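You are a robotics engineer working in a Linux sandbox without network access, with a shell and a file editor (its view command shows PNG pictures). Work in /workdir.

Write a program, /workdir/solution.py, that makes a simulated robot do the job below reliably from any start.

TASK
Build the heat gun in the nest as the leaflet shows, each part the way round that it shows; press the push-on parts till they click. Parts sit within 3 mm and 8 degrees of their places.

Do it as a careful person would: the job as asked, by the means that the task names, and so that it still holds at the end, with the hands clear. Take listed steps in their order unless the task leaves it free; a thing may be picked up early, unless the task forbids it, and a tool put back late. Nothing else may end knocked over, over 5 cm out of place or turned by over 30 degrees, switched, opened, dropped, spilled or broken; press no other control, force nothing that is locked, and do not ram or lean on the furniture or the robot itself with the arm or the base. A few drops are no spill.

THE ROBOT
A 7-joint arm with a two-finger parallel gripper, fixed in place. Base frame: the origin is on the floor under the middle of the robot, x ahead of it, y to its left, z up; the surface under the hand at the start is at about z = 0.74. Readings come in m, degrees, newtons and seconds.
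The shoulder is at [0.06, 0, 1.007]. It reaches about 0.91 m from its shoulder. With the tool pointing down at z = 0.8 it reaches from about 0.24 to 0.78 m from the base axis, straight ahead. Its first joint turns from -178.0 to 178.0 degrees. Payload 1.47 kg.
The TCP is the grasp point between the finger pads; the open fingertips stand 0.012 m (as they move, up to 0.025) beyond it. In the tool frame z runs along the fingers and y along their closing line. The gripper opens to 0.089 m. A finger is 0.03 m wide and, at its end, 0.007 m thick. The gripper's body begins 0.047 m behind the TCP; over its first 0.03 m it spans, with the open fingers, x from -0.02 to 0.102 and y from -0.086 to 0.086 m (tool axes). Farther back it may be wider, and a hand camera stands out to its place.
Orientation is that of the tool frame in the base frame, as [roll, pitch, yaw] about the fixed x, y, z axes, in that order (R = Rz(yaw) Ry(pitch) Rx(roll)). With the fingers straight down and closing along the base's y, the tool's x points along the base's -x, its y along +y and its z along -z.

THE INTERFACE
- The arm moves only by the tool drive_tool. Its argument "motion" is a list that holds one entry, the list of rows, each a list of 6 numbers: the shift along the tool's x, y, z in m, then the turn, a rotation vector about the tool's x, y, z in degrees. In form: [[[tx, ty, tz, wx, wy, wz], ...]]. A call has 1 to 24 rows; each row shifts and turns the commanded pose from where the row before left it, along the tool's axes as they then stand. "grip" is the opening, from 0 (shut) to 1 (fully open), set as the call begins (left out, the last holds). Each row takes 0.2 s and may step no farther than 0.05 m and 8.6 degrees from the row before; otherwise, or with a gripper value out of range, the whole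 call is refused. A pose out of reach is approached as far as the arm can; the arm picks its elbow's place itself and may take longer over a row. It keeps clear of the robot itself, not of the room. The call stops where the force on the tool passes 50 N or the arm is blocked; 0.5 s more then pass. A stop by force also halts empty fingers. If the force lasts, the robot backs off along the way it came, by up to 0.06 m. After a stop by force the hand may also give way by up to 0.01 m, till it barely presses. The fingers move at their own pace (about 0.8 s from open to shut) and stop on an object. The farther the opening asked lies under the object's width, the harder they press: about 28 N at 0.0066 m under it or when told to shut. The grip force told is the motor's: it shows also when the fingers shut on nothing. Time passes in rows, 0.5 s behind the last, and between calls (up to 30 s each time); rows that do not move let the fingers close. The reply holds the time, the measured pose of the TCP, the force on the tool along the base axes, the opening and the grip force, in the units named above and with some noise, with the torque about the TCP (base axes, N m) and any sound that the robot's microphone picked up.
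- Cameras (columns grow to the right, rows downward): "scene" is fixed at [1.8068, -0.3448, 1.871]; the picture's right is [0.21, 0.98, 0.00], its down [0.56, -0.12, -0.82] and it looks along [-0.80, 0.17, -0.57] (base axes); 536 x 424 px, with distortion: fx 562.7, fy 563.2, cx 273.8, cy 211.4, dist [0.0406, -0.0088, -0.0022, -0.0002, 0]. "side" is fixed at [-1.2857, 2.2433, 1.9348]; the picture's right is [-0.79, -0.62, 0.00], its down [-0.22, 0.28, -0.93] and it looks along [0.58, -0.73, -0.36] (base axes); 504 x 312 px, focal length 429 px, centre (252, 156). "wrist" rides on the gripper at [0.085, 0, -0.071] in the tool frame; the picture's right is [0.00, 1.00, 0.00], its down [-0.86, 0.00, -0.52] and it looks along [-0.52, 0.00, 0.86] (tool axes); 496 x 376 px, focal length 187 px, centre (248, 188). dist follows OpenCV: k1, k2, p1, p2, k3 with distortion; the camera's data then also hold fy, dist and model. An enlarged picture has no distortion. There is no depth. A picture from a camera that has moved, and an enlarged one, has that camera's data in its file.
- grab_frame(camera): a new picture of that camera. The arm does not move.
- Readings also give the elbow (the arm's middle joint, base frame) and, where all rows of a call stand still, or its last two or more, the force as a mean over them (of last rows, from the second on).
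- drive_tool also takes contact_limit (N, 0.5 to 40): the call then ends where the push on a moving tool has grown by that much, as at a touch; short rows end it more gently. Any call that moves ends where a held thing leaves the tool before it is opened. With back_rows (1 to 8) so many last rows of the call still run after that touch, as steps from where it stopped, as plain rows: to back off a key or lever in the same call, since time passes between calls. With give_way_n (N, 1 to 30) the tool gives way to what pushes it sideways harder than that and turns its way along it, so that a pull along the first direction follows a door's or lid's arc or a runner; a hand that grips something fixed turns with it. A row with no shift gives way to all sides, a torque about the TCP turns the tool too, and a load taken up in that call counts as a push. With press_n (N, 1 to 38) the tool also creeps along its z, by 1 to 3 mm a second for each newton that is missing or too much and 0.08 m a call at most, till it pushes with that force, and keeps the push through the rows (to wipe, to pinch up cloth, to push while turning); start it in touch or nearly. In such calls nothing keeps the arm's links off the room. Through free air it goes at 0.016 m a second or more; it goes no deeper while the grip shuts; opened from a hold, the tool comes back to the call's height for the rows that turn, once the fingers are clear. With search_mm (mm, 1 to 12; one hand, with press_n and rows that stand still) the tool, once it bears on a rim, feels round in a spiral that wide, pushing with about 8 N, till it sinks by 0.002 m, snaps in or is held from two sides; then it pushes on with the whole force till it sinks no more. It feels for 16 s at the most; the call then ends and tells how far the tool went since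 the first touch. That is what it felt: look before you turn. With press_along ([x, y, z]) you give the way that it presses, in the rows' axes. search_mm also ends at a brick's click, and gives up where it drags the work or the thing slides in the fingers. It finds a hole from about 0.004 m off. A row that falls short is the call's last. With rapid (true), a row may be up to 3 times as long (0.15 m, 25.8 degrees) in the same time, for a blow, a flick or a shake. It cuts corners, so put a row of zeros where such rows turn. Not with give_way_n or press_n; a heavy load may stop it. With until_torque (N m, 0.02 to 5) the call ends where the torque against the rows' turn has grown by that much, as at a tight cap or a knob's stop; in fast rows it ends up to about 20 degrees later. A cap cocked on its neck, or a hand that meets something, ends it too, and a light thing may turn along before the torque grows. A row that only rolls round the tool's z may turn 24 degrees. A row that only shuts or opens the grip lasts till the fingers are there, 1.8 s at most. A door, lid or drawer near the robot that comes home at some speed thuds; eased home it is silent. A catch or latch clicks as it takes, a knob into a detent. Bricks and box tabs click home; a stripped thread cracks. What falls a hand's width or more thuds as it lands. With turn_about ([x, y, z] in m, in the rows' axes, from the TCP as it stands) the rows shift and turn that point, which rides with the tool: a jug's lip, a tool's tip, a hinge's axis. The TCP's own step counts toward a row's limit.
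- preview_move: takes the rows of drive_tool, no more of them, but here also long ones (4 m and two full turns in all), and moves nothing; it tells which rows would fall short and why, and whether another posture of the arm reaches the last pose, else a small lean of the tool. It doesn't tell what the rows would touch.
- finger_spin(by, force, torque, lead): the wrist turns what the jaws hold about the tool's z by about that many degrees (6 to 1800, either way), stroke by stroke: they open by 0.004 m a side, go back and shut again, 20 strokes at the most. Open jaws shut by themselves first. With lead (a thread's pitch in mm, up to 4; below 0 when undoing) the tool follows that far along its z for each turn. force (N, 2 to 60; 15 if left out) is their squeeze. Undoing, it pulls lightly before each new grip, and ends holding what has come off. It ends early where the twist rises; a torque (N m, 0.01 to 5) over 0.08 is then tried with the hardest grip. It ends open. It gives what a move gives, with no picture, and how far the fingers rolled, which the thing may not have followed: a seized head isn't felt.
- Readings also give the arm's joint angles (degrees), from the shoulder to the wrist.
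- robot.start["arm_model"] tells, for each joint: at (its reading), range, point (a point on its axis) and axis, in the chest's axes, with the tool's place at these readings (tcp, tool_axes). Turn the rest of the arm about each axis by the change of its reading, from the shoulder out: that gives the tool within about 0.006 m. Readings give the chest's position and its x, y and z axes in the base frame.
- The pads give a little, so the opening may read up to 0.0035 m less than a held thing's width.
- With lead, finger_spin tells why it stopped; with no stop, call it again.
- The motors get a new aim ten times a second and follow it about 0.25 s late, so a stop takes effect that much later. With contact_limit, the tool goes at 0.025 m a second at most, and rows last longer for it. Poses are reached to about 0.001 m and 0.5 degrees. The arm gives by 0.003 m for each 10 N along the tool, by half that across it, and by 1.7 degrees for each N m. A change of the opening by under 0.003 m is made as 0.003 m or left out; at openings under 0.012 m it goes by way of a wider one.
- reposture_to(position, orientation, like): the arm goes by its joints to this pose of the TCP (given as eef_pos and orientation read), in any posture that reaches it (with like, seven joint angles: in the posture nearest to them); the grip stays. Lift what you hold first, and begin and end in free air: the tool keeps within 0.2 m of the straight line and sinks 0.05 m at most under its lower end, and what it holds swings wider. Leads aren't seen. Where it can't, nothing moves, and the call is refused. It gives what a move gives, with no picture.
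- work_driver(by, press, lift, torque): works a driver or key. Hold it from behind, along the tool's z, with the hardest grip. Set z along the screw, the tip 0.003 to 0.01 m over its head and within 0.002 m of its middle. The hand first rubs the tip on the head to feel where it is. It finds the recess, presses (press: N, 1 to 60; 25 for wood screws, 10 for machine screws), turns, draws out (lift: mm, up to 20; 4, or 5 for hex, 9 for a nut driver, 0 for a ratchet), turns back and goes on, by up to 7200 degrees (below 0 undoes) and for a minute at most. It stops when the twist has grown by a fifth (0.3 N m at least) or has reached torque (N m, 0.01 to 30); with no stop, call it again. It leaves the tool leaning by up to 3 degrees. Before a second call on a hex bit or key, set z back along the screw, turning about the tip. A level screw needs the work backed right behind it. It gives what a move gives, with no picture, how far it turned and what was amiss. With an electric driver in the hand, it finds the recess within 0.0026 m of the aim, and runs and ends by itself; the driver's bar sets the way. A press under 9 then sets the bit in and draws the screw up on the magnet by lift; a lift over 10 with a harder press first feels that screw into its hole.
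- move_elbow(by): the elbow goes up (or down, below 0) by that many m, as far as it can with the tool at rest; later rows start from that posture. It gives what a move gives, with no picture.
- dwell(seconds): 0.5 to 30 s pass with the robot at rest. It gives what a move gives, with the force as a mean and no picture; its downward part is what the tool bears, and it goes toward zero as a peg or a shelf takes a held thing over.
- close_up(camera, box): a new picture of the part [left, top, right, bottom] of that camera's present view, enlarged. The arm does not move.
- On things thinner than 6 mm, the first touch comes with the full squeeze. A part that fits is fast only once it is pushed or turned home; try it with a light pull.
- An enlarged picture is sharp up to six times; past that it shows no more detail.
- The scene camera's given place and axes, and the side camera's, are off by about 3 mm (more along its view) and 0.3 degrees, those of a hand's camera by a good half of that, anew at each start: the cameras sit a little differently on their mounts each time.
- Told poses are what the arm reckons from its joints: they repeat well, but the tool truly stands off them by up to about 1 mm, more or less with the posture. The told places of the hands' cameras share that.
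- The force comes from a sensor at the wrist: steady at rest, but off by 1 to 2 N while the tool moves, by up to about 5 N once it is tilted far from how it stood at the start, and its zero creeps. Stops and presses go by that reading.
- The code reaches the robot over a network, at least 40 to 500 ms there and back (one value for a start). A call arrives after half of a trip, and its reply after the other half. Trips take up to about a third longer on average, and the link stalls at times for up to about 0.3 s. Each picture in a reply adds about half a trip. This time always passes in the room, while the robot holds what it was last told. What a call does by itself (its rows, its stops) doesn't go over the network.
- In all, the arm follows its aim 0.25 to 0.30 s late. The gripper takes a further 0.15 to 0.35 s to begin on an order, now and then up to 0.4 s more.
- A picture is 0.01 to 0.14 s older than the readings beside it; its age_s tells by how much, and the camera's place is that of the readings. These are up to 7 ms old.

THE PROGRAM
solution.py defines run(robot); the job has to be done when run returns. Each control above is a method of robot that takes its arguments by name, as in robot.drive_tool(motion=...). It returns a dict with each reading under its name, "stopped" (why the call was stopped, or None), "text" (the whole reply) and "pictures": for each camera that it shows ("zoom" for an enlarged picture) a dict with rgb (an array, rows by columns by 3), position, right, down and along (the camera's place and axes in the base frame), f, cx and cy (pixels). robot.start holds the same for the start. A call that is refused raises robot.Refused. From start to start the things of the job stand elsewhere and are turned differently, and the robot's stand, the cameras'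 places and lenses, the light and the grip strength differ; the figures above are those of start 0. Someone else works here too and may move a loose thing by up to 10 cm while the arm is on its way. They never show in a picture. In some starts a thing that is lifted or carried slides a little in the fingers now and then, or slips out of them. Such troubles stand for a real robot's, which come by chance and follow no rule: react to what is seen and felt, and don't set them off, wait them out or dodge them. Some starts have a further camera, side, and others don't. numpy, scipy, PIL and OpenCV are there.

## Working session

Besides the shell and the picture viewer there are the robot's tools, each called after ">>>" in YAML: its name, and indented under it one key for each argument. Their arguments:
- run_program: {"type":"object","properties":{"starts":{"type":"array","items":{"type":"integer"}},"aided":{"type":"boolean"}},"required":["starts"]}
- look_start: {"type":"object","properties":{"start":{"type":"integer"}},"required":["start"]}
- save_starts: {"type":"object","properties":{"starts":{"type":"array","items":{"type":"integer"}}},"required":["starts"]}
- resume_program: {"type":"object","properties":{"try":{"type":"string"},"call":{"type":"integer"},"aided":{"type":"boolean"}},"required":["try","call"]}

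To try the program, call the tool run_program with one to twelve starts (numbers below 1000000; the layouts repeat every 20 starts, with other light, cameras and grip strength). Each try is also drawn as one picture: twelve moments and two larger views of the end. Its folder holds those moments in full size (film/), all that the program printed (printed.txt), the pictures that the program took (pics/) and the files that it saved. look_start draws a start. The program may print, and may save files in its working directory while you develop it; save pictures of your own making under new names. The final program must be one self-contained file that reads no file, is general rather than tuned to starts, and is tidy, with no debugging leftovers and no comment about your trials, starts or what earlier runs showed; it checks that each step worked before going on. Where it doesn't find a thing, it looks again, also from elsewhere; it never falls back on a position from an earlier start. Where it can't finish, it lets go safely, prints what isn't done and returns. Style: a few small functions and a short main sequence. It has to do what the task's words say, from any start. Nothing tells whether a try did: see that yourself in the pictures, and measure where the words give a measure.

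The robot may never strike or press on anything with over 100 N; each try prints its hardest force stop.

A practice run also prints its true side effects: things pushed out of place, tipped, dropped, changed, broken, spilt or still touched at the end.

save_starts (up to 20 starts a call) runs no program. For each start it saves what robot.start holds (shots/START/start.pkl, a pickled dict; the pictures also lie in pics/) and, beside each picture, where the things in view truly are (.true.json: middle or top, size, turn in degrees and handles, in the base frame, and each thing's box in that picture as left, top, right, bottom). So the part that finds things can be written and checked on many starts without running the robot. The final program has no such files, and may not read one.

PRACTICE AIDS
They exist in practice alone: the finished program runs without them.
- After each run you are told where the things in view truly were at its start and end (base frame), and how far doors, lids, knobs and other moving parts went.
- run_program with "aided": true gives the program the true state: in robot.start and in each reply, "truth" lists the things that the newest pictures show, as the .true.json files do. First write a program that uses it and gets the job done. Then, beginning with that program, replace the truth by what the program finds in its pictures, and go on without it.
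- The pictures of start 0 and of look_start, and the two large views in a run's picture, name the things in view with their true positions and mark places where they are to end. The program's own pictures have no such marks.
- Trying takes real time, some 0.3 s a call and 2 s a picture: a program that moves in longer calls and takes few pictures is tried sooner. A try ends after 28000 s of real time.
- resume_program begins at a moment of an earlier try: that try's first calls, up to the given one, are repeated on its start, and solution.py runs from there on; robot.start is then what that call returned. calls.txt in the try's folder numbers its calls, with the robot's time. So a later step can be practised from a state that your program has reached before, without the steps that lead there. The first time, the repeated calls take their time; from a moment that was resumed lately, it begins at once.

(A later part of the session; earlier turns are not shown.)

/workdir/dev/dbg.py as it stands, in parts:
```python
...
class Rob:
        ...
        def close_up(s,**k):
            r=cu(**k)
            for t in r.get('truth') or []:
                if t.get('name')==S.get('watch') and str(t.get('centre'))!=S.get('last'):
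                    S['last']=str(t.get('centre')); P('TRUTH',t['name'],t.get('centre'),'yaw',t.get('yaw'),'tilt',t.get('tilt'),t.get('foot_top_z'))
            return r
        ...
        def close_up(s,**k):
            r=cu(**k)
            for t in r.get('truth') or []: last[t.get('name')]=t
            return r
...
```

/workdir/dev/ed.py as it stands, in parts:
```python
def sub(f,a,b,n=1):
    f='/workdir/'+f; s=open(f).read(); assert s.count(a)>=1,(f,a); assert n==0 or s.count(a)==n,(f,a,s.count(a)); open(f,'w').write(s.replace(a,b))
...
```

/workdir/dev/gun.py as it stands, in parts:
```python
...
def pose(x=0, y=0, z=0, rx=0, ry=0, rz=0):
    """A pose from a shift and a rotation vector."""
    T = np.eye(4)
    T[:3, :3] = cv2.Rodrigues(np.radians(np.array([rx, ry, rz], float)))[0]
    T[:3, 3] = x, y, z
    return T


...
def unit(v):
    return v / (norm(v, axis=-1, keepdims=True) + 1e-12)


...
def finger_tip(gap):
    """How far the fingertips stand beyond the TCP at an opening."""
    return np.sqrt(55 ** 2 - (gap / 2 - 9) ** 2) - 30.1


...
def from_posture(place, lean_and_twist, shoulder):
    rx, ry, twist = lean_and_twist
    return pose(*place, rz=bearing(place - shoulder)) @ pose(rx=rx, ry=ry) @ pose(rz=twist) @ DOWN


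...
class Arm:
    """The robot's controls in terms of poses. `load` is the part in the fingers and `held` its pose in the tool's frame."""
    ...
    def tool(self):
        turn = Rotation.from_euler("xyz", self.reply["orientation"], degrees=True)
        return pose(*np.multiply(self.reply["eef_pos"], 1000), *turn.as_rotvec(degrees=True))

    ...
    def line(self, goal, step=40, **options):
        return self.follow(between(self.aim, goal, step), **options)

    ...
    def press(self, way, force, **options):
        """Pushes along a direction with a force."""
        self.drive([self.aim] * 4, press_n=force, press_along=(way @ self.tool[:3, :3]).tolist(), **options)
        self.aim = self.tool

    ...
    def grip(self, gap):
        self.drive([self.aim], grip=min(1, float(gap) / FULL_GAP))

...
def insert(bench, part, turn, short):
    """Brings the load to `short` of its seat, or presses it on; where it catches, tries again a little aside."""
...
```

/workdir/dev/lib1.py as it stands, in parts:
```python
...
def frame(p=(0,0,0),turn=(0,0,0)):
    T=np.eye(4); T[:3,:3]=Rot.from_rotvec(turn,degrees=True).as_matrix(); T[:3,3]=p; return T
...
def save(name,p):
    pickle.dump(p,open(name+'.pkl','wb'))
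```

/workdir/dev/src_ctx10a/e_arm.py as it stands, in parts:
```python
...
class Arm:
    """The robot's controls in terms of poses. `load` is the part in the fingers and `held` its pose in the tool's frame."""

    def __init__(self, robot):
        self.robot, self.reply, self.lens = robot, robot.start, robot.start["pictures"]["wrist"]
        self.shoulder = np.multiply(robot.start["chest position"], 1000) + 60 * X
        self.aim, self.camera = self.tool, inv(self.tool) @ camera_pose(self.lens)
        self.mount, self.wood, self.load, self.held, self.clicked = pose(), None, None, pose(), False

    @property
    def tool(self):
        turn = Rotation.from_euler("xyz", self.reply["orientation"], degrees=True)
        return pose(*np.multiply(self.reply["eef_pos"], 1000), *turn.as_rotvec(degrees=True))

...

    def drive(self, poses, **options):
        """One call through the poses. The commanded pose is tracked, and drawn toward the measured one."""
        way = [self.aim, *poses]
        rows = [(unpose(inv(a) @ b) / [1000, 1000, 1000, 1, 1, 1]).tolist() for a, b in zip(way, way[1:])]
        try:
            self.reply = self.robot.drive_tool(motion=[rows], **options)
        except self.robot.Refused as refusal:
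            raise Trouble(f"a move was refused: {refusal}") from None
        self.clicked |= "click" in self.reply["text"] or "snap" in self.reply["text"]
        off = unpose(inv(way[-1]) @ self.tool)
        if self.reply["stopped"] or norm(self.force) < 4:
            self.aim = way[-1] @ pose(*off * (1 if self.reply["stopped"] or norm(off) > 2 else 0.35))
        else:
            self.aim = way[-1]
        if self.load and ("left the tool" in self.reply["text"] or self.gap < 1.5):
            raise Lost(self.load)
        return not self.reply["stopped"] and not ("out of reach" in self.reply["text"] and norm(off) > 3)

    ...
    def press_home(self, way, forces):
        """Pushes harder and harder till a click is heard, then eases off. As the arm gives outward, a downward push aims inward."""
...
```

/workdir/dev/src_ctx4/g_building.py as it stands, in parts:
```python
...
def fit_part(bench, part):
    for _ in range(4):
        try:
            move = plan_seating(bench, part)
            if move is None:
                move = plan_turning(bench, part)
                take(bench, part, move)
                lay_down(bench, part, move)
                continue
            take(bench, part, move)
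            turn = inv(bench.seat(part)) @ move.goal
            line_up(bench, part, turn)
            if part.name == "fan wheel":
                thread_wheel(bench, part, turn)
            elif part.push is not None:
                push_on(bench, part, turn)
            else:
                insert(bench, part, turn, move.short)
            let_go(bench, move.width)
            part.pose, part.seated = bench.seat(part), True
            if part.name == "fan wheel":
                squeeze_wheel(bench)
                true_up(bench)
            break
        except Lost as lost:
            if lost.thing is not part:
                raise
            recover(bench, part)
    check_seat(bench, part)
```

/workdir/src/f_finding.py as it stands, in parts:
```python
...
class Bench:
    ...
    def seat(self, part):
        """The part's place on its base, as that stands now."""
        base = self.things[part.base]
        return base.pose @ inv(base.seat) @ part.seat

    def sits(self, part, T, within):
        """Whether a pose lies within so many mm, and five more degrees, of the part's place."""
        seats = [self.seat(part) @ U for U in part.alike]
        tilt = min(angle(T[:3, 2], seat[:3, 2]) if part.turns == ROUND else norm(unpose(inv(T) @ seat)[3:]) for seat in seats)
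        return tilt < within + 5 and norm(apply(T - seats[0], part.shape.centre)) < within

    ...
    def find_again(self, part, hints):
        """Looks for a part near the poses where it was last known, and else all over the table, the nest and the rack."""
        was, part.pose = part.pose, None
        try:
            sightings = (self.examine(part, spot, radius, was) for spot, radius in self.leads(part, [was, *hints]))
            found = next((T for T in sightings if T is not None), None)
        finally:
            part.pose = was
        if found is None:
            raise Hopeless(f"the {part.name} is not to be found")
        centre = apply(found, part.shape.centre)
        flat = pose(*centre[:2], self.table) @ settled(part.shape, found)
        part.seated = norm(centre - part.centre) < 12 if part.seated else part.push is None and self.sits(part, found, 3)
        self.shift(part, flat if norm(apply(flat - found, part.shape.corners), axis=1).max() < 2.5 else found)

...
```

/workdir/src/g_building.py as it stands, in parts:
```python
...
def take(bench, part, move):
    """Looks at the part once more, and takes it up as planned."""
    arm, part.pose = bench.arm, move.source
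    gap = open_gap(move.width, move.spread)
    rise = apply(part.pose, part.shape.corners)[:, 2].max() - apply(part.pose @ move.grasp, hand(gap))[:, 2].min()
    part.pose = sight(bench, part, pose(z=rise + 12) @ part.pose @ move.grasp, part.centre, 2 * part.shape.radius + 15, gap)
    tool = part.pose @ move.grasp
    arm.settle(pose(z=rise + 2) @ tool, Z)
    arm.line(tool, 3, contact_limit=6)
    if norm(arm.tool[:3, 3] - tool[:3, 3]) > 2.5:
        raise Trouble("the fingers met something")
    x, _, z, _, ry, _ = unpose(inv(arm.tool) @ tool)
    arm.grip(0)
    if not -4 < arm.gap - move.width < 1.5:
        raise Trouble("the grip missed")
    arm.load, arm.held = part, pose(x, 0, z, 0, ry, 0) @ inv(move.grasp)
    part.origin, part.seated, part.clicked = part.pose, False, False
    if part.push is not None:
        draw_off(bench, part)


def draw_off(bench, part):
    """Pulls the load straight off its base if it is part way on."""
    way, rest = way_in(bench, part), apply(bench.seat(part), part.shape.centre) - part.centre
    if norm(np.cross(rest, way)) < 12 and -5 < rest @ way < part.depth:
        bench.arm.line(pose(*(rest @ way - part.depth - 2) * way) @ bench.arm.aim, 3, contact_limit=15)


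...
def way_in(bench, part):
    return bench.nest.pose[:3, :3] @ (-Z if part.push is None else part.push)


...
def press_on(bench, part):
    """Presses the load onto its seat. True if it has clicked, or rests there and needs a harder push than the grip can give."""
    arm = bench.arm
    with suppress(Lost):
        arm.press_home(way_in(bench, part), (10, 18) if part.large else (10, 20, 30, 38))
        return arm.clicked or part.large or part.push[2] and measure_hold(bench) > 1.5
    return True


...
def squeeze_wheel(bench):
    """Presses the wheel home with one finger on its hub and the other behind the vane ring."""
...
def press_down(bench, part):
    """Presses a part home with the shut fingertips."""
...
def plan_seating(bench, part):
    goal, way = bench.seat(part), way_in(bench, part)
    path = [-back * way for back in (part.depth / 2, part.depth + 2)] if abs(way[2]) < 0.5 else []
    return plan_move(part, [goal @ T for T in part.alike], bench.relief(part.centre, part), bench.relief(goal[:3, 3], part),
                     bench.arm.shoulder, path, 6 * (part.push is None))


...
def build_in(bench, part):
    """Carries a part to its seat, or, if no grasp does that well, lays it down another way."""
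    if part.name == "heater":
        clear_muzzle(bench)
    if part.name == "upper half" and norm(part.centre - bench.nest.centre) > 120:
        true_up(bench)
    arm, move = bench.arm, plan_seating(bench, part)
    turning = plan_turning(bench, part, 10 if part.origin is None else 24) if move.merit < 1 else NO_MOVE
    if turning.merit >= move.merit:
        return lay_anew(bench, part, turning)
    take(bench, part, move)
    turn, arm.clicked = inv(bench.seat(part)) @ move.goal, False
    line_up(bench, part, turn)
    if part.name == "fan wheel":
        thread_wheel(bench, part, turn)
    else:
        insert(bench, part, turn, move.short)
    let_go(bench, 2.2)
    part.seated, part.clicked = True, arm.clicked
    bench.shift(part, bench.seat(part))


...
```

```bash
cd /workdir && sed -n 596,645p runs/049_start93/calls.txt | tr '\n' ';'; python - <<'E'
from PIL import Image
ns=(638,644,646,647,649,661,663,665,667,672,673,675,676,689,691,696)
ims=[Image.open(f'/workdir/runs/049_start93/pics/{n}_zoom.png').resize((400,303)) for n in ns]
out=Image.new('RGB',(1600,303*4))
for i,im in enumerate(ims): out.paste(im,((i%4)*400,(i//4)*303))
out.save('/workdir/v/a.png')
E
```

```text
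596 1239.5 s close_up;597 1242.9 s drive_tool;598 1243.0 s close_up;599 1243.1 s close_up;600 1247.0 s drive_tool;601 1247.2 s close_up;602 1251.9 s drive_tool;603 1253.1 s drive_tool;604 1254.3 s drive_tool;605 1255.6 s drive_tool;606 1259.3 s drive_tool;607 1260.7 s drive_tool;608 1262.2 s drive_tool;609 1263.6 s drive_tool;610 1264.6 s drive_tool;611 1267.5 s drive_tool;612 1267.5 s close_up;613 1269.6 s drive_tool;614 1269.7 s close_up;615 1277.8 s drive_tool;616 1277.9 s close_up;617 1280.4 s drive_tool;618 1280.5 s close_up;619 1282.7 s drive_tool;620 1284.3 s drive_tool;621 1285.8 s drive_tool;622 1291.1 s drive_tool;623 1291.2 s close_up;624 1291.3 s close_up;625 1294.1 s drive_tool;626 1294.2 s close_up;627 1294.5 s close_up;628 1295.7 s drive_tool;629 1296.9 s drive_tool;630 1298.2 s drive_tool;631 1300.4 s drive_tool;632 1301.8 s drive_tool;633 1303.3 s drive_tool;634 1304.7 s drive_tool;635 1306.1 s drive_tool;636 1307.5 s drive_tool;637 1308.8 s drive_tool;638 1309.6 s drive_tool;639 1312.5 s drive_tool;640 1312.5 s close_up;641 1314.6 s drive_tool;642 1314.7 s close_up;643 1317.5 s drive_tool;644 1319.5 s reposture_to;645 1326.0 s drive_tool;
```

View /workdir/v/a.png

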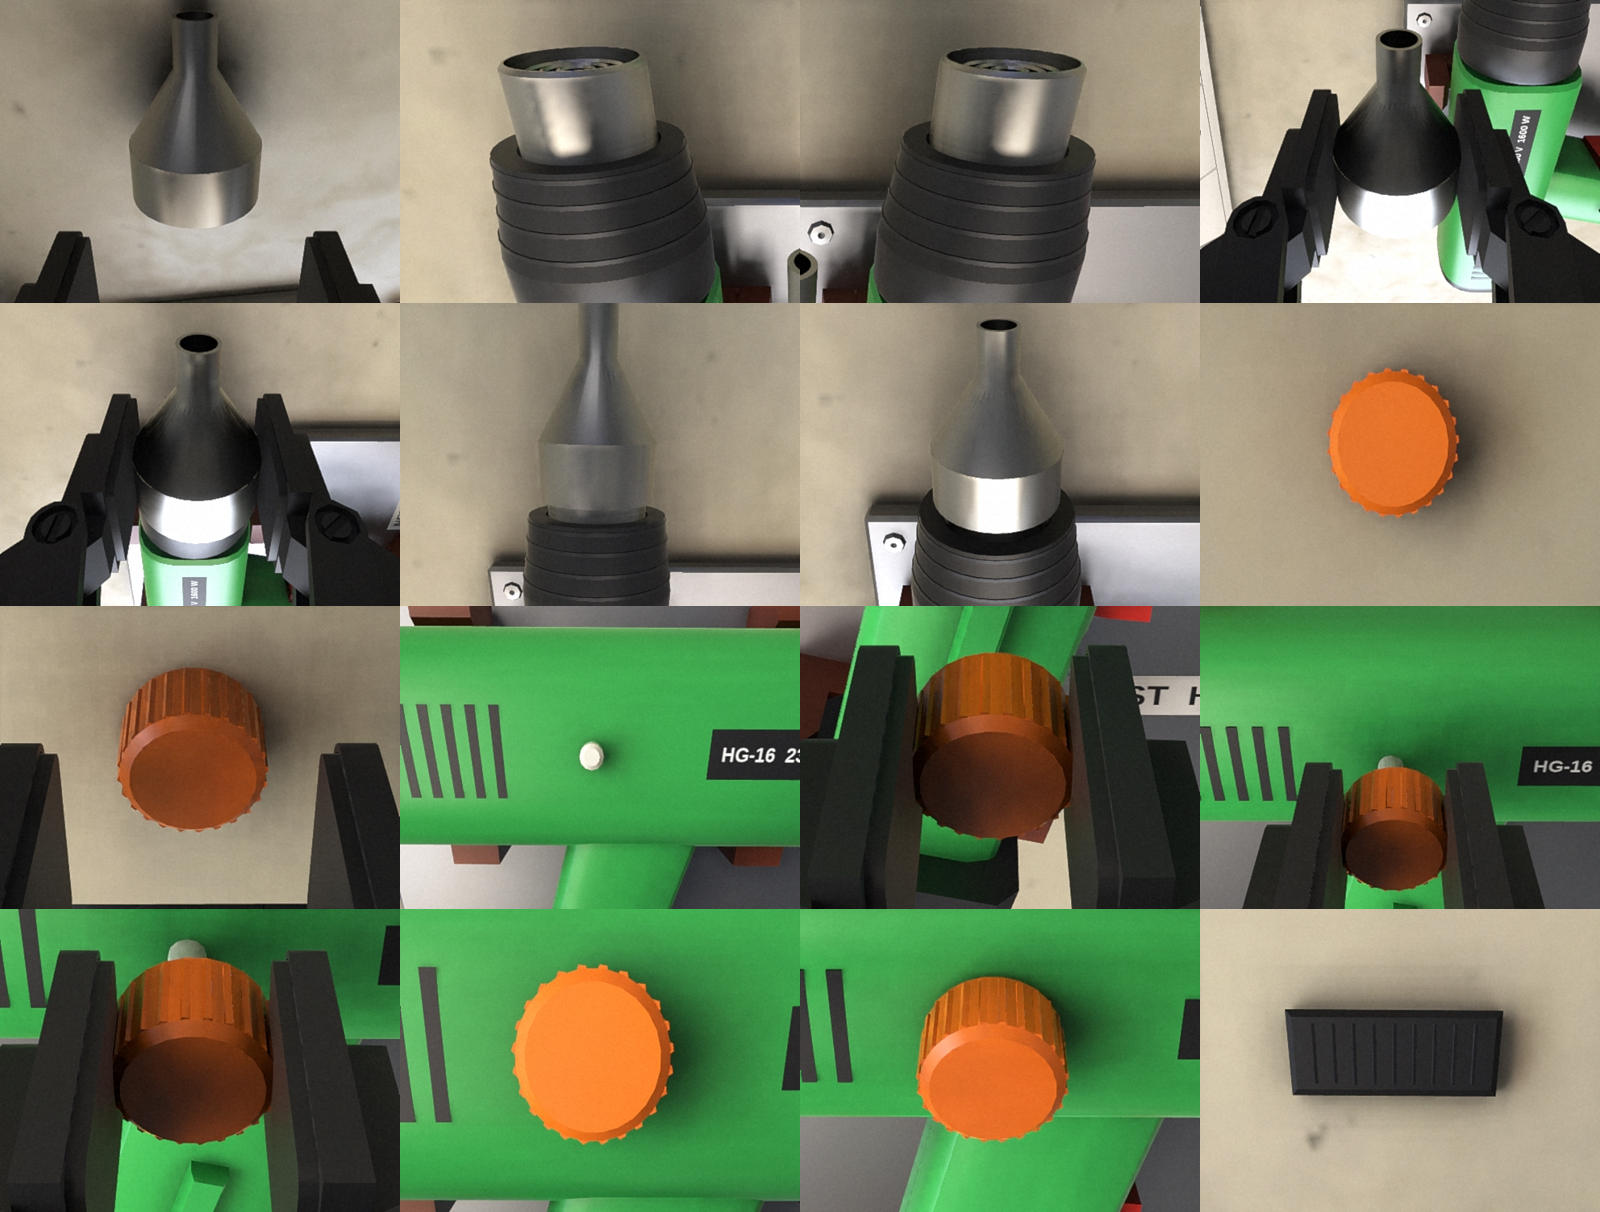

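```bash
cd /workdir && cat > solution.py <<'E'
import numpy as np
def run(robot):
    def knob(tag):
        r=robot.close_up(camera="wrist",box=[100,80,400,340])
        print(tag,[(t['name'],t['centre'],t.get('tilt'),t.get('foot_top_z')) for t in r.get('truth') or [] if 'knob' in t['name'] or 'upper' in t['name']])
    def show(r): print(r['eef_pos'],r['contact_force'],r['finger_gap'],[l for l in r['text'].split('\n') if 'heard' in l or 'stopped' in l])
    show(robot.start); knob('begin')
    z=[[[0]*6]*4]
    for f in 1,10,20,30,38,1:
        show(robot.drive_tool(motion=z,press_n=f)); knob(f)
    show(robot.drive_tool(motion=[[[0]*6]],grip=.4)); knob('open')
    show(robot.drive_tool(motion=[[[0,0,-.03,0,0,0]]])); knob('up')
E
```

```text
(no output)
```

>>> resume_program:
  try: "runs/049_start93"
  call: 636
  aided: true

```text
start 93: the program ran to its end; ended at 1319 s after 17 calls; force stops 0; side effects: none; picture: runs/051_start93/film.png
truly, at the start (base frame, m): lower housing half middle [0.441, -0.157, 0.758], turned -86.0 degrees; air grille middle [0.658, -0.349, 0.774], turned -4.0 degrees; vane ring middle [0.654, -0.392, 0.774], turned -7.0 degrees; heater cartridge middle [0.725, -0.338, 0.772], turned -11.0 degrees; fan motor middle [0.415, -0.45, 0.767], turned 169.0 degrees; ceramic cutout middle [0.369, 0.243, 0.754], turned -55.0 degrees; trigger switch middle [0.48, 0.225, 0.754], turned -125.0 degrees; speed board middle [0.509, 0.287, 0.754], turned -75.0 degrees; block capacitor middle [0.524, 0.356, 0.754], turned 115.0 degrees; mains inlet middle [0.438, 0.476, 0.755], turned -36.0 degrees; trigger middle [0.316, 0.142, 0.751], turned -66.0 degrees; fan wheel middle [0.518, -0.329, 0.748], turned 0.0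 degrees; upper housing half middle [0.687, 0.431, 0.759], turned 83.0 degrees; heat shield middle [0.664, -0.282, 0.778], turned -95.0 degrees; spot nozzle middle [0.655, -0.149, 0.755], turned 120.0 degrees; grip pad middle [0.422, -0.312, 0.745], turned 3.0 degrees
truly, at the end (base frame, m): lower housing half middle [0.494, 0.054, 0.783], turned -90.0 degrees; air grille middle [0.565, 0.143, 0.793], turned -179.0 degrees; heater cartridge middle [0.565, -0.027, 0.794], turned 174.0 degrees; fan motor middle [0.565, 0.087, 0.793], turned -180.0 degrees; speed board middle [0.462, 0.08, 0.792], turned -105.0 degrees; mains inlet middle [0.412, 0.093, 0.793], turned -105.0 degrees; trigger middle [0.493, 0.053, 0.793], turned -101.0 degrees; fan wheel middle [0.565, 0.111, 0.793], turned 0.0 degrees; upper housing half middle [0.494, 0.054, 0.813], turned -90.0 degrees; heat shield middle [0.565, -0.048, 0.793], turned 127.0 degrees; spot nozzle middle [0.565, -0.102, 0.792], turned 0.0 degrees; grip pad middle [0.422, -0.312, 0.745], turned 3.0 degrees; heat knob middle [0.564, 0.074, 0.832], turned 173.0 degrees; leaflet middle [0.85, 0.05, 0.873], turned -98.0 degrees; parts rest middle [0.688, -0.337, 0.751], turned -95.0 degrees
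[0.5649, 0.0741, 0.8484] [-0.2, -0.2, 3.4] 0.0216 ['heard: pop']
begin [('upper housing half', [0.495, 0.054, 0.813], 0, [0.794, 0.831])]
[0.5648, 0.0742, 0.8485] [-0.1, 0.2, 1.1] 0.0216 []
1 [('upper housing half', [0.495, 0.054, 0.813], 0, [0.794, 0.831])]
[0.5654, 0.0739, 0.8483] [-2.1, 0.2, 9.8] 0.0216 []
10 [('upper housing half', [0.495, 0.054, 0.813], 0, [0.794, 0.831])]
[0.5665, 0.0742, 0.8483] [-4.8, 0.3, 20.3] 0.0216 []
20 [('upper housing half', [0.496, 0.055, 0.813], 1, [0.794, 0.833])]
[0.5682, 0.074, 0.8482] [-7.4, 0.4, 30.9] 0.0216 []
30 [('upper housing half', [0.497, 0.055, 0.815], 2, [0.793, 0.837])]
[0.5691, 0.0741, 0.8479] [-8.7, 0.5, 38.2] 0.0216 []
38 [('upper housing half', [0.498, 0.055, 0.816], 3, [0.793, 0.839])]
[0.5646, 0.0741, 0.8483] [1.6, 0.2, 0.6] 0.0216 []
1 [('upper housing half', [0.494, 0.054, 0.813], 0, [0.794, 0.831])]
[0.5645, 0.0741, 0.8482] [0.2, 0.0, 0.6] 0.0356 []
open [('upper housing half', [0.494, 0.054, 0.813], 0, [0.794, 0.831])]
[0.5652, 0.074, 0.8786] [0.0, 0.0, 0.0] 0.0356 []
up [('upper housing half', [0.494, 0.054, 0.813], 0, [0.794, 0.831])]
```

```bash
cd /workdir; cat runs/*/log.txt | grep -oE "heard: [a-z, ]+" | sort | uniq -c; grep -n "pop" runs/*/log.txt | cut -c1-260 | head -30
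```

```text
    321 heard: snap
      6 heard: snap 
     33 heard: thud
      4 heard: thud 
      4 heard: thud, thud
```

```bash
cd /workdir
cat > dev/probe_knob.py <<'E'
import sys; sys.path.insert(0,'/workdir/dev')
import numpy as np, mk, gun
from gun import *
def setup(robot):
    class R:
        Refused=robot.Refused; start=dict(robot.start)
        def __getattr__(s,n): return getattr(robot,n)
        def drive_tool(s,**k):
            r=robot.drive_tool(**k); show(r,{a:b for a,b in k.items() if a not in('motion','press_along')}); return r
    def show(r,k=''): print(k,r['eef_pos'],r['orientation'],r['contact_force'],r['torque'],r['finger_gap'],[l for l in r['text'].split('\n') if 'heard' in l or 'stopped' in l])
    def truth(tag):
        r=robot.close_up(camera="wrist",box=[0,0,496,376])
        print('   ',tag,[(t['name'],t['centre'],t.get('tilt')) for t in r.get('truth') or [] if 'knob' in t['name'] or 'upper' in t['name']])
    show(robot.start)
    r=R(); r.start['pictures']={'wrist':robot.grab_frame(camera='wrist')['pictures']['wrist']}
    if 'chest position' not in r.start: r.start['chest position']=[0,0,1.007]
    a=Arm(r); way=-Z; way = unit(way + 0.45 * way[2] * unit((a.tool[:3, 3] - a.shoulder) * [1, 1, 0]))
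    return a,way,truth
E
cat > solution.py <<'E'
import sys; sys.path.insert(0,'/workdir/dev')
from probe_knob import *
def run(robot):
    a,way,truth=setup(robot); truth('begin')
    a.press(way,38); truth(38)
    a.press(way,1); truth(1)
    a.grip(30); a.line(pose(z=30)@a.aim); truth('up')
E
grep -n "pop" runs/*/printed.txt | head; sed -n 175,215p src/b_models.py
```

```text
runs/051_start93/printed.txt:1:[0.5649, 0.0741, 0.8484] [-0.2, -0.2, 3.4] 0.0216 ['heard: pop']
        Part("lower half", "green", lower_shape(), pose(), housing_holds(-8, 0), [Z], 22, base="nest"),
        Part("heater", "plain", Shape(lathe((20.7, 0), (21.5, 0.8), (21.5, 3.2), (20.7, 4)), lathe((17.45, 4), (17.45, 127.8))),
             pose(112.25, ry=90), [round_hold(17.45, 30, 126)], [X], 22, ROUND),
        Part("vane ring", "blue", disc(4, 20.4, 10.3), pose(98.15, ry=90), [face_hold(8, 0, 24), round_hold(25, -3, 3)],
             [X, Z], 25, ROUND, two_faced=True),
        Part("motor", "plain", Shape(lathe((13.75, 0), (13.75, 6)), lathe((13.75, 6), (13.75, 36.3), (12.55, 37.5)), lathe((4.5, 37), (4.5, 39.4), (3.9, 40)),
                                     lathe((1.57, 38), (1.57, 54), (0.9, 55), sides=16)),
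             pose(90, ry=-90), [round_hold(13.8, 1, 36)], [Z, X], 14, ROUND),
        Part("fan wheel", "plain", Shape(lathe((22.5, 0), (22.5, 2)), lathe((22.5, 14.5), (22.5, 16)), *rings(16, 16, 5, 1.9), *rings(0, 1.9),
                                         bulk=[lathe((20, 1), (20, 15))], step=0.45),
             pose(46.3, ry=-90), [face_hold(16, 8, 22), round_hold(22.2, 0, 16)], [Z, X, -Z], 11.3, ROUND, X, "motor"),
        Part("air grille", "dark", disc(3, 18.7), pose(6.65, ry=90), [face_hold(6, 0, 24), round_hold(25, -2, 2)],
             [X, Z], 25, ROUND, two_faced=True),
        Part("trigger", "red", Shape(prism(blade, 0, 23), lathe((5.75, 0), (5.75, 23)), *rings(23, 2.9), *rings(0, 2.9)), HANDLE @ TRIGGER_PIN @ pose(z=-11.5),
             [hold(30.2, pose(y=-7.8), (8, 16), (0, 23)), hold(22.7, pose(5.5, 1, rz=100), (0, 0), (0, 23)),
              hold(23, pose(z=11.5, rx=90), (6, 16), (-6, 21))], every_way, 19),
        in_pocket("switch", "plain", 28, *block(16, 26, 28, (-5.5, 5.5, -10, 10), *terminals)),
        Part("board", "mixed", Shape(box(-13, 13, -16, 16, 0, 4, 0.5), box(-9, 9, -14.6, -5.5, 2, 19.4, 1), *fins), HANDLE @ pose(*POCKETS["board"][:2], -16.5),
             [hold(18.1, pose(rz=90), (-3, 14), (4, 28.5)), hold(28.6, pose(y=-0.3), (-8, 8), (4, 18)), hold(26, pose(rz=90), (-16, 16), (0, 3.5))],
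             (*every_way, Y - Z), 14),
        in_pocket("cutout", "plain", 28, *block(24, 12, 28, (5, 9, -2.5, 2.5), (-9, -5, -2.5, 2.5)),
                  apply(pose(z=18.4, rx=90), lathe((6.4, -6.1), (6.4, 6.1)))),
        in_pocket("inlet", "plain", 30, *block(24, 17, 30, (4, 8, 2.5, 7.5), (-8, -4, 2.5, 7.5)), prism([(-5, 0), (5, 0), (0, -7)], 29, 30.1), turns=1, ups=every_way),
        in_pocket("capacitor", "yellow", 28, *block(26, 12, 28)),
        Part("upper half", "green", upper_shape(), pose(), housing_holds(0, 8), [Z], 14, push=-Z),
        Part("heat shield", "dark", Shape(lathe((28.7, 0), (28.7, 17.5), (24.5, 44)), *rings(0, 26.2), *rings(44, 18.35)),
             pose(174, ry=90), [round_hold(28.5, 0, 17.5)], [X, Z, -Z], 67, ROUND, -X, "heater"),
        Part("nozzle", "plain", Shape(lathe((19.8, 0), (19.8, 18), (6, 39.5)), lathe((6, 39.5), (5.7, 54)), *rings(0, 18.7)),
             pose(222, ry=90), [round_hold(19.8, 0, 18)], [X - 0.4 * Z, Z], 19, ROUND, -X, "heater"),
        Part("knob", "red", Shape(lathe((11.05, 0), (11.05, 12.7), (9.7, 14)), *rings(0, 3.3)), pose(75.2, z=29.2), [round_hold(11, 0, 13)],
             [Z, X, -Z], 8, ROUND, -Z, "upper half"),
        Part("grip pad", "dark", Shape(box(-11.25, 11.25, -32, 32, 0, 11, 2), box(-3.3, 3.3, -26.3, 26.3, -0.05, 1)), HANDLE @ pose(y=-90.8, z=21),
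             [hold(23, pose(rz=90), (-16, 16), (0, 9)), hold(64, pose(), (-11, 11), (0, 9))], [Z, X, -Z], 3, 2, -Z, "upper half"),
    ]


RACK_PLACES = {"heater": pose(-65.7, 39.6, 31.8, ry=90), "vane ring": pose(59.2, -26.2, 34, ry=90),
               "air grille": pose(15.4, -26.2, 34, ry=90), "heat shield": pose(-73.7, -26.5, 37.9, ry=90)}


def fixtures():
```

>>> resume_program:
  try: "runs/049_start93"
  call: 634
  aided: true

```text
start 93: the program ran to its end; ended at 1311 s after 9 calls; force stops 0; side effects: none; picture: runs/052_start93/film.png
truly, at the start (base frame, m): lower housing half middle [0.441, -0.157, 0.758], turned -86.0 degrees; air grille middle [0.658, -0.349, 0.774], turned -4.0 degrees; vane ring middle [0.654, -0.392, 0.774], turned -7.0 degrees; heater cartridge middle [0.725, -0.338, 0.772], turned -11.0 degrees; fan motor middle [0.415, -0.45, 0.767], turned 169.0 degrees; ceramic cutout middle [0.369, 0.243, 0.754], turned -55.0 degrees; trigger switch middle [0.48, 0.225, 0.754], turned -125.0 degrees; speed board middle [0.509, 0.287, 0.754], turned -75.0 degrees; block capacitor middle [0.524, 0.356, 0.754], turned 115.0 degrees; mains inlet middle [0.438, 0.476, 0.755], turned -36.0 degrees; trigger middle [0.316, 0.142, 0.751], turned -66.0 degrees; fan wheel middle [0.518, -0.329, 0.748], turned 0.0 degrees; upper housing half middle [0.687, 0.431, 0.759], turned 83.0 degrees; heat shield middle [0.664, -0.282, 0.778], turned -95.0 degrees; spot nozzle middle [0.655, -0.149, 0.755], turned 120.0 degrees; grip pad middle [0.422, -0.312, 0.745], turned 3.0 degrees
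truly, at the end (base frame, m): lower housing half middle [0.494, 0.054, 0.783], turned -90.0 degrees; air grille middle [0.565, 0.143, 0.793], turned -179.0 degrees; heater cartridge middle [0.565, -0.027, 0.794], turned 174.0 degrees; fan motor middle [0.565, 0.087, 0.793], turned -180.0 degrees; speed board middle [0.462, 0.08, 0.792], turned -105.0 degrees; mains inlet middle [0.412, 0.093, 0.793], turned -105.0 degrees; trigger middle [0.493, 0.053, 0.793], turned -101.0 degrees; fan wheel middle [0.565, 0.111, 0.793], turned 0.0 degrees; upper housing half middle [0.494, 0.054, 0.813], turned -90.0 degrees; heat shield middle [0.565, -0.048, 0.793], turned 128.0 degrees; spot nozzle middle [0.565, -0.101, 0.792], turned 0.0 degrees; grip pad middle [0.422, -0.312, 0.745], turned 3.0 degrees; heat knob middle [0.564, 0.074, 0.832], turned 173.0 degrees; leaflet middle [0.85, 0.05, 0.873], turned -98.0 degrees; parts rest middle [0.688, -0.337, 0.751], turned -95.0 degrees
 [0.5648, 0.0739, 0.8479] [180.0, 0.1, 0.4] [2.1, 1.6, 30.0] [0.01, -0.07, 0.02] 0.0216 []
    begin [('upper housing half', [0.495, 0.055, 0.812], 0), ('heat knob', [0.565, 0.074, 0.831], 1)]
{'press_n': 38} [0.5646, 0.0739, 0.8477] [180.0, -0.2, 0.4] [2.9, 1.6, 39.2] [-0.05, -0.01, 0.01] 0.0216 ['heard: snap']
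    38 [('upper housing half', [0.495, 0.055, 0.812], 0), ('heat knob', [0.565, 0.074, 0.831], 1)]
{'press_n': 1} [0.5647, 0.0741, 0.8484] [179.7, 1.6, 0.3] [-1.0, -0.1, 5.1] [-0.01, -0.02, 0.02] 0.0216 ['heard: pop']
    1 [('upper housing half', [0.494, 0.054, 0.813], 0), ('heat knob', [0.565, 0.074, 0.832], 1)]
{'grip': 0.33783783783783783} [0.5645, 0.0742, 0.8484] [179.6, 1.7, 0.3] [-0.1, 0.2, 0.3] [-0.03, 0.0, 0.01] 0.0304 []
{} [0.5642, 0.074, 0.8774] [179.6, 1.6, 0.4] [-0.1, 0.2, 0.4] [-0.03, 0.0, 0.01] 0.0304 []
    up [('upper housing half', [0.494, 0.054, 0.813], 0), ('heat knob', [0.564, 0.074, 0.832], 0)]
```

```bash
cd /workdir && rm -rf dev/src_ctx11a && cp -r src dev/src_ctx11a && cat dev/ed.py && grep -n "clicked" src/*.py | cut -c1-200 && sed -n '/^class Part/,/^def /p' src/b_models.py
```

```text
def sub(f,a,b,n=1):
    f='/workdir/'+f; s=open(f).read(); assert s.count(a)>=1,(f,a); assert n==0 or s.count(a)==n,(f,a,s.count(a)); open(f,'w').write(s.replace(a,b))
def cut(f,a,b,new):
    f='/workdir/'+f; s=open(f).read(); i=s.index(a); j=s.index(b,i) if b else len(s); open(f,'w').write(s[:i]+new+s[j:])
src/b_models.py:96:        self.pose, self.origin, self.seat, self.seated, self.clicked = None, None, pose(), False, False
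src/b_models.py:122:        return self.seated and (self.push is None or self.clicked)
src/e_arm.py:39:        self.mount, self.wood, self.load, self.held, self.clicked = pose(), None, None, pose(), False
src/e_arm.py:68:        self.clicked |= "click" in self.reply["text"] or "snap" in self.reply["text"]
src/e_arm.py:102:            if not self.clicked:
src/e_arm.py:104:        if not self.clicked and max(forces) > 30:
src/g_building.py:61:    part.origin, part.seated, part.clicked = part.pose, False, False
src/g_building.py:129:    """Presses the load onto its seat. True if it has clicked, or rests there and needs a harder push than the grip can give."""
src/g_building.py:133:        return arm.clicked or part.large or part.push[2] and measure_hold(bench) > 1.5
src/g_building.py:293:    turn, arm.clicked = inv(bench.seat(part)) @ move.goal, False
src/g_building.py:300:    part.seated, part.clicked = True, arm.clicked
src/g_building.py:305:    """Presses a push-on part that has not clicked yet."""
src/g_building.py:312:        part.clicked = bench.arm.clicked
src/g_building.py:321:    T, within = None, 3 + 3 * part.clicked
class Part(Thing):
    """A part of the gun.

    seat: its place in the gun's frame. turns: how many turns about its z look alike (ROUND if all do).
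    holds: where the fingers can pinch it. ups: its directions that can point up at rest, the usual one first.
    depth: how far it goes into or onto its seat. push: the way it is pushed on, if it is a push-on part.
    """

    def __init__(self, name, colour, shape, seat, holds, ups, depth, turns=1, push=None, base="lower half", two_faced=False):
        super().__init__(name, colour, shape, [settled(shape, swing(up, Z)) for up in ups], turns)
        self.seat, self.holds, self.depth, self.push, self.base = seat, holds, depth, push, base
        self.large = shape.radius > 100
        self.alike = [pose(rz=360 * i / turns) @ pose(rx=flip) for i in range(turns) for flip in (0, 180)[:1 + two_faced]]

    @property
    def done(self):
        return self.seated and (self.push is None or self.clicked)


def grounded(shape, T):
```

```bash
cd /workdir && python - <<'E'
import sys; sys.path.insert(0,'dev')
from ed import *
A='src/e_arm.py'; G='src/g_building.py'; F='src/f_finding.py'
sub(A,'''    """The robot's controls in terms of poses. `load` is the part in the fingers and `held` its pose in the tool's frame."""
''','''    """The robot's controls in terms of poses.

    load: the part in the fingers. held: its pose in the tool's frame. pushed: the push-on part that was handled last.
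    """
''')
sub(A,"self.mount, self.wood, self.load, self.held, self.clicked = pose(), None, None, pose(), False","self.mount, self.wood, self.load, self.held, self.pushed = pose(), None, None, pose(), None")
sub(A,'''        self.clicked |= "click" in self.reply["text"] or "snap" in self.reply["text"]
''','''        self.listen()
''')
sub(A,'''    def drive(self, poses, **options):''','''    def listen(self):
        """A click or snap tells that the pushed part has gone home, a pop that it has come off again."""
        click, snap, pop = map(self.reply["text"].rfind, ("click", "snap", "pop"))
        if self.pushed and max(click, snap) != pop:
            self.pushed.clicked = max(click, snap) > pop

    def drive(self, poses, **options):''')
sub(A,"            if not self.clicked:","            if not self.pushed.clicked:")
sub(A,"        if not self.clicked and max(forces) > 30:","        if not self.pushed.clicked and max(forces) > 30:")
sub(G,'''    if part.push is not None:
        draw_off(bench, part)''','''    if part.push is not None:
        arm.pushed = part
        draw_off(bench, part)''')
sub(G,'''    arm = bench.arm
    with suppress(Lost):
        arm.press_home(way_in(bench, part), (10, 18) if part.large else (10, 20, 30, 38))
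        return arm.clicked or''','''    with suppress(Lost):
        bench.arm.press_home(way_in(bench, part), (10, 18) if part.large else (10, 20, 30, 38))
        return part.clicked or''')
sub(G,"    arm, move = bench.arm, plan_seating(bench, part)\n","    move = plan_seating(bench, part)\n")
sub(G,"    turn, arm.clicked = inv(bench.seat(part)) @ move.goal, False\n","    turn = inv(bench.seat(part)) @ move.goal\n")
sub(G,"    part.seated, part.clicked = True, arm.clicked\n","    part.seated = True\n")
sub(G,'''    try:
        if part.name == "fan wheel":
            squeeze_wheel(bench)
        elif part.push[2]:
            press_down(bench, part)
    finally:
        part.clicked = bench.arm.clicked
''','''    bench.arm.pushed = part
    if part.name == "fan wheel":
        squeeze_wheel(bench)
    elif part.push[2]:
        press_down(bench, part)
''')
sub(F,"if part.seated else part.push is None and self.sits(part, found, 3)","if part.seated else (part.push is None or part.clicked) and self.sits(part, found, 3)")
E
python -c "import sys; sys.path.insert(0,'dev'); import mk, gun; print('ok')"; grep -n "clicked\|pushed" src/*.py | cut -c1-200; sed -n '/^def build_in/,/^def check_seat/p' src/g_building.py
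cat > solution.py <<'E'
import sys; sys.path.insert(0,'/workdir/dev')
from probe_knob import *
def run(robot):
    a,way,truth=setup(robot); truth('begin')
    class K: clicked=False
    a.pushed=K
    a.press_home(-Z,(38,)); truth(('in grip',K.clicked))
    a.grip(26); a.line(pose(z=30)@a.aim); truth('up')
    top=np.array([564.6,74,838]); tool=from_posture(top+finger_tip(0)*Z,(0,0,0),a.shoulder)
    a.line(pose(z=15)@tool,grip=0); a.grip(0)
    a.line(pose(z=-3) @ tool, 1.5, contact_limit=5)
    a.press_home(-Z,(20,30,38)); truth(('tips',K.clicked))
    a.line(pose(z=40)@a.aim); a.grip(88); truth(('end',K.clicked))
E
```

```text
ok
src/b_models.py:96:        self.pose, self.origin, self.seat, self.seated, self.clicked = None, None, pose(), False, False
src/b_models.py:111:    depth: how far it goes into or onto its seat. push: the way it is pushed on, if it is a push-on part.
src/b_models.py:122:        return self.seated and (self.push is None or self.clicked)
src/e_arm.py:35:    load: the part in the fingers. held: its pose in the tool's frame. pushed: the push-on part that was handled last.
src/e_arm.py:42:        self.mount, self.wood, self.load, self.held, self.pushed = pose(), None, None, pose(), None
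src/e_arm.py:64:        """A click or snap tells that the pushed part has gone home, a pop that it has come off again."""
src/e_arm.py:66:        if self.pushed and max(click, snap) != pop:
src/e_arm.py:67:            self.pushed.clicked = max(click, snap) > pop
src/e_arm.py:111:            if not self.pushed.clicked:
src/e_arm.py:113:        if not self.pushed.clicked and max(forces) > 30:
src/f_finding.py:241:        part.seated = norm(centre - part.centre) < 12 if part.seated else (part.push is None or part.clicked) and self.sits(part, found, 3)
src/g_building.py:61:    part.origin, part.seated, part.clicked = part.pose, False, False
src/g_building.py:63:        arm.pushed = part
src/g_building.py:130:    """Presses the load onto its seat. True if it has clicked, or rests there and needs a harder push than the grip can give."""
src/g_building.py:133:        return part.clicked or part.large or part.push[2] and measure_hold(bench) > 1.5
src/g_building.py:154:    """Measures how far the motor, and with it the housing, has been pushed along."""
src/g_building.py:215:    """Measures the housing, and slides it back to its place in the nest if it has been pushed out of it."""
src/g_building.py:305:    """Presses a push-on part that has not clicked yet."""
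src/g_building.py:306:    bench.arm.pushed = part
src/g_building.py:319:    T, within = None, 3 + 3 * part.clicked
def build_in(bench, part):
    """Carries a part to its seat, or, if no grasp does that well, lays it down another way."""
    if part.name == "heater":
        clear_muzzle(bench)
    if part.name == "upper half" and norm(part.centre - bench.nest.centre) > 120:
        true_up(bench)
    move = plan_seating(bench, part)
    turning = plan_turning(bench, part, 10 if part.origin is None else 24) if move.merit < 1 else NO_MOVE
    if turning.merit >= move.merit:
        return lay_anew(bench, part, turning)
    take(bench, part, move)
    turn = inv(bench.seat(part)) @ move.goal
    line_up(bench, part, turn)
    if part.name == "fan wheel":
        thread_wheel(bench, part, turn)
    else:
        insert(bench, part, turn, move.short)
    let_go(bench, 2.2)
    part.seated = True
    bench.shift(part, bench.seat(part))


def drive_home(bench, part):
    """Presses a push-on part that has not clicked yet."""
    bench.arm.pushed = part
    if part.name == "fan wheel":
        squeeze_wheel(bench)
    elif part.push[2]:
        press_down(bench, part)


def check_seat(bench, part):
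```

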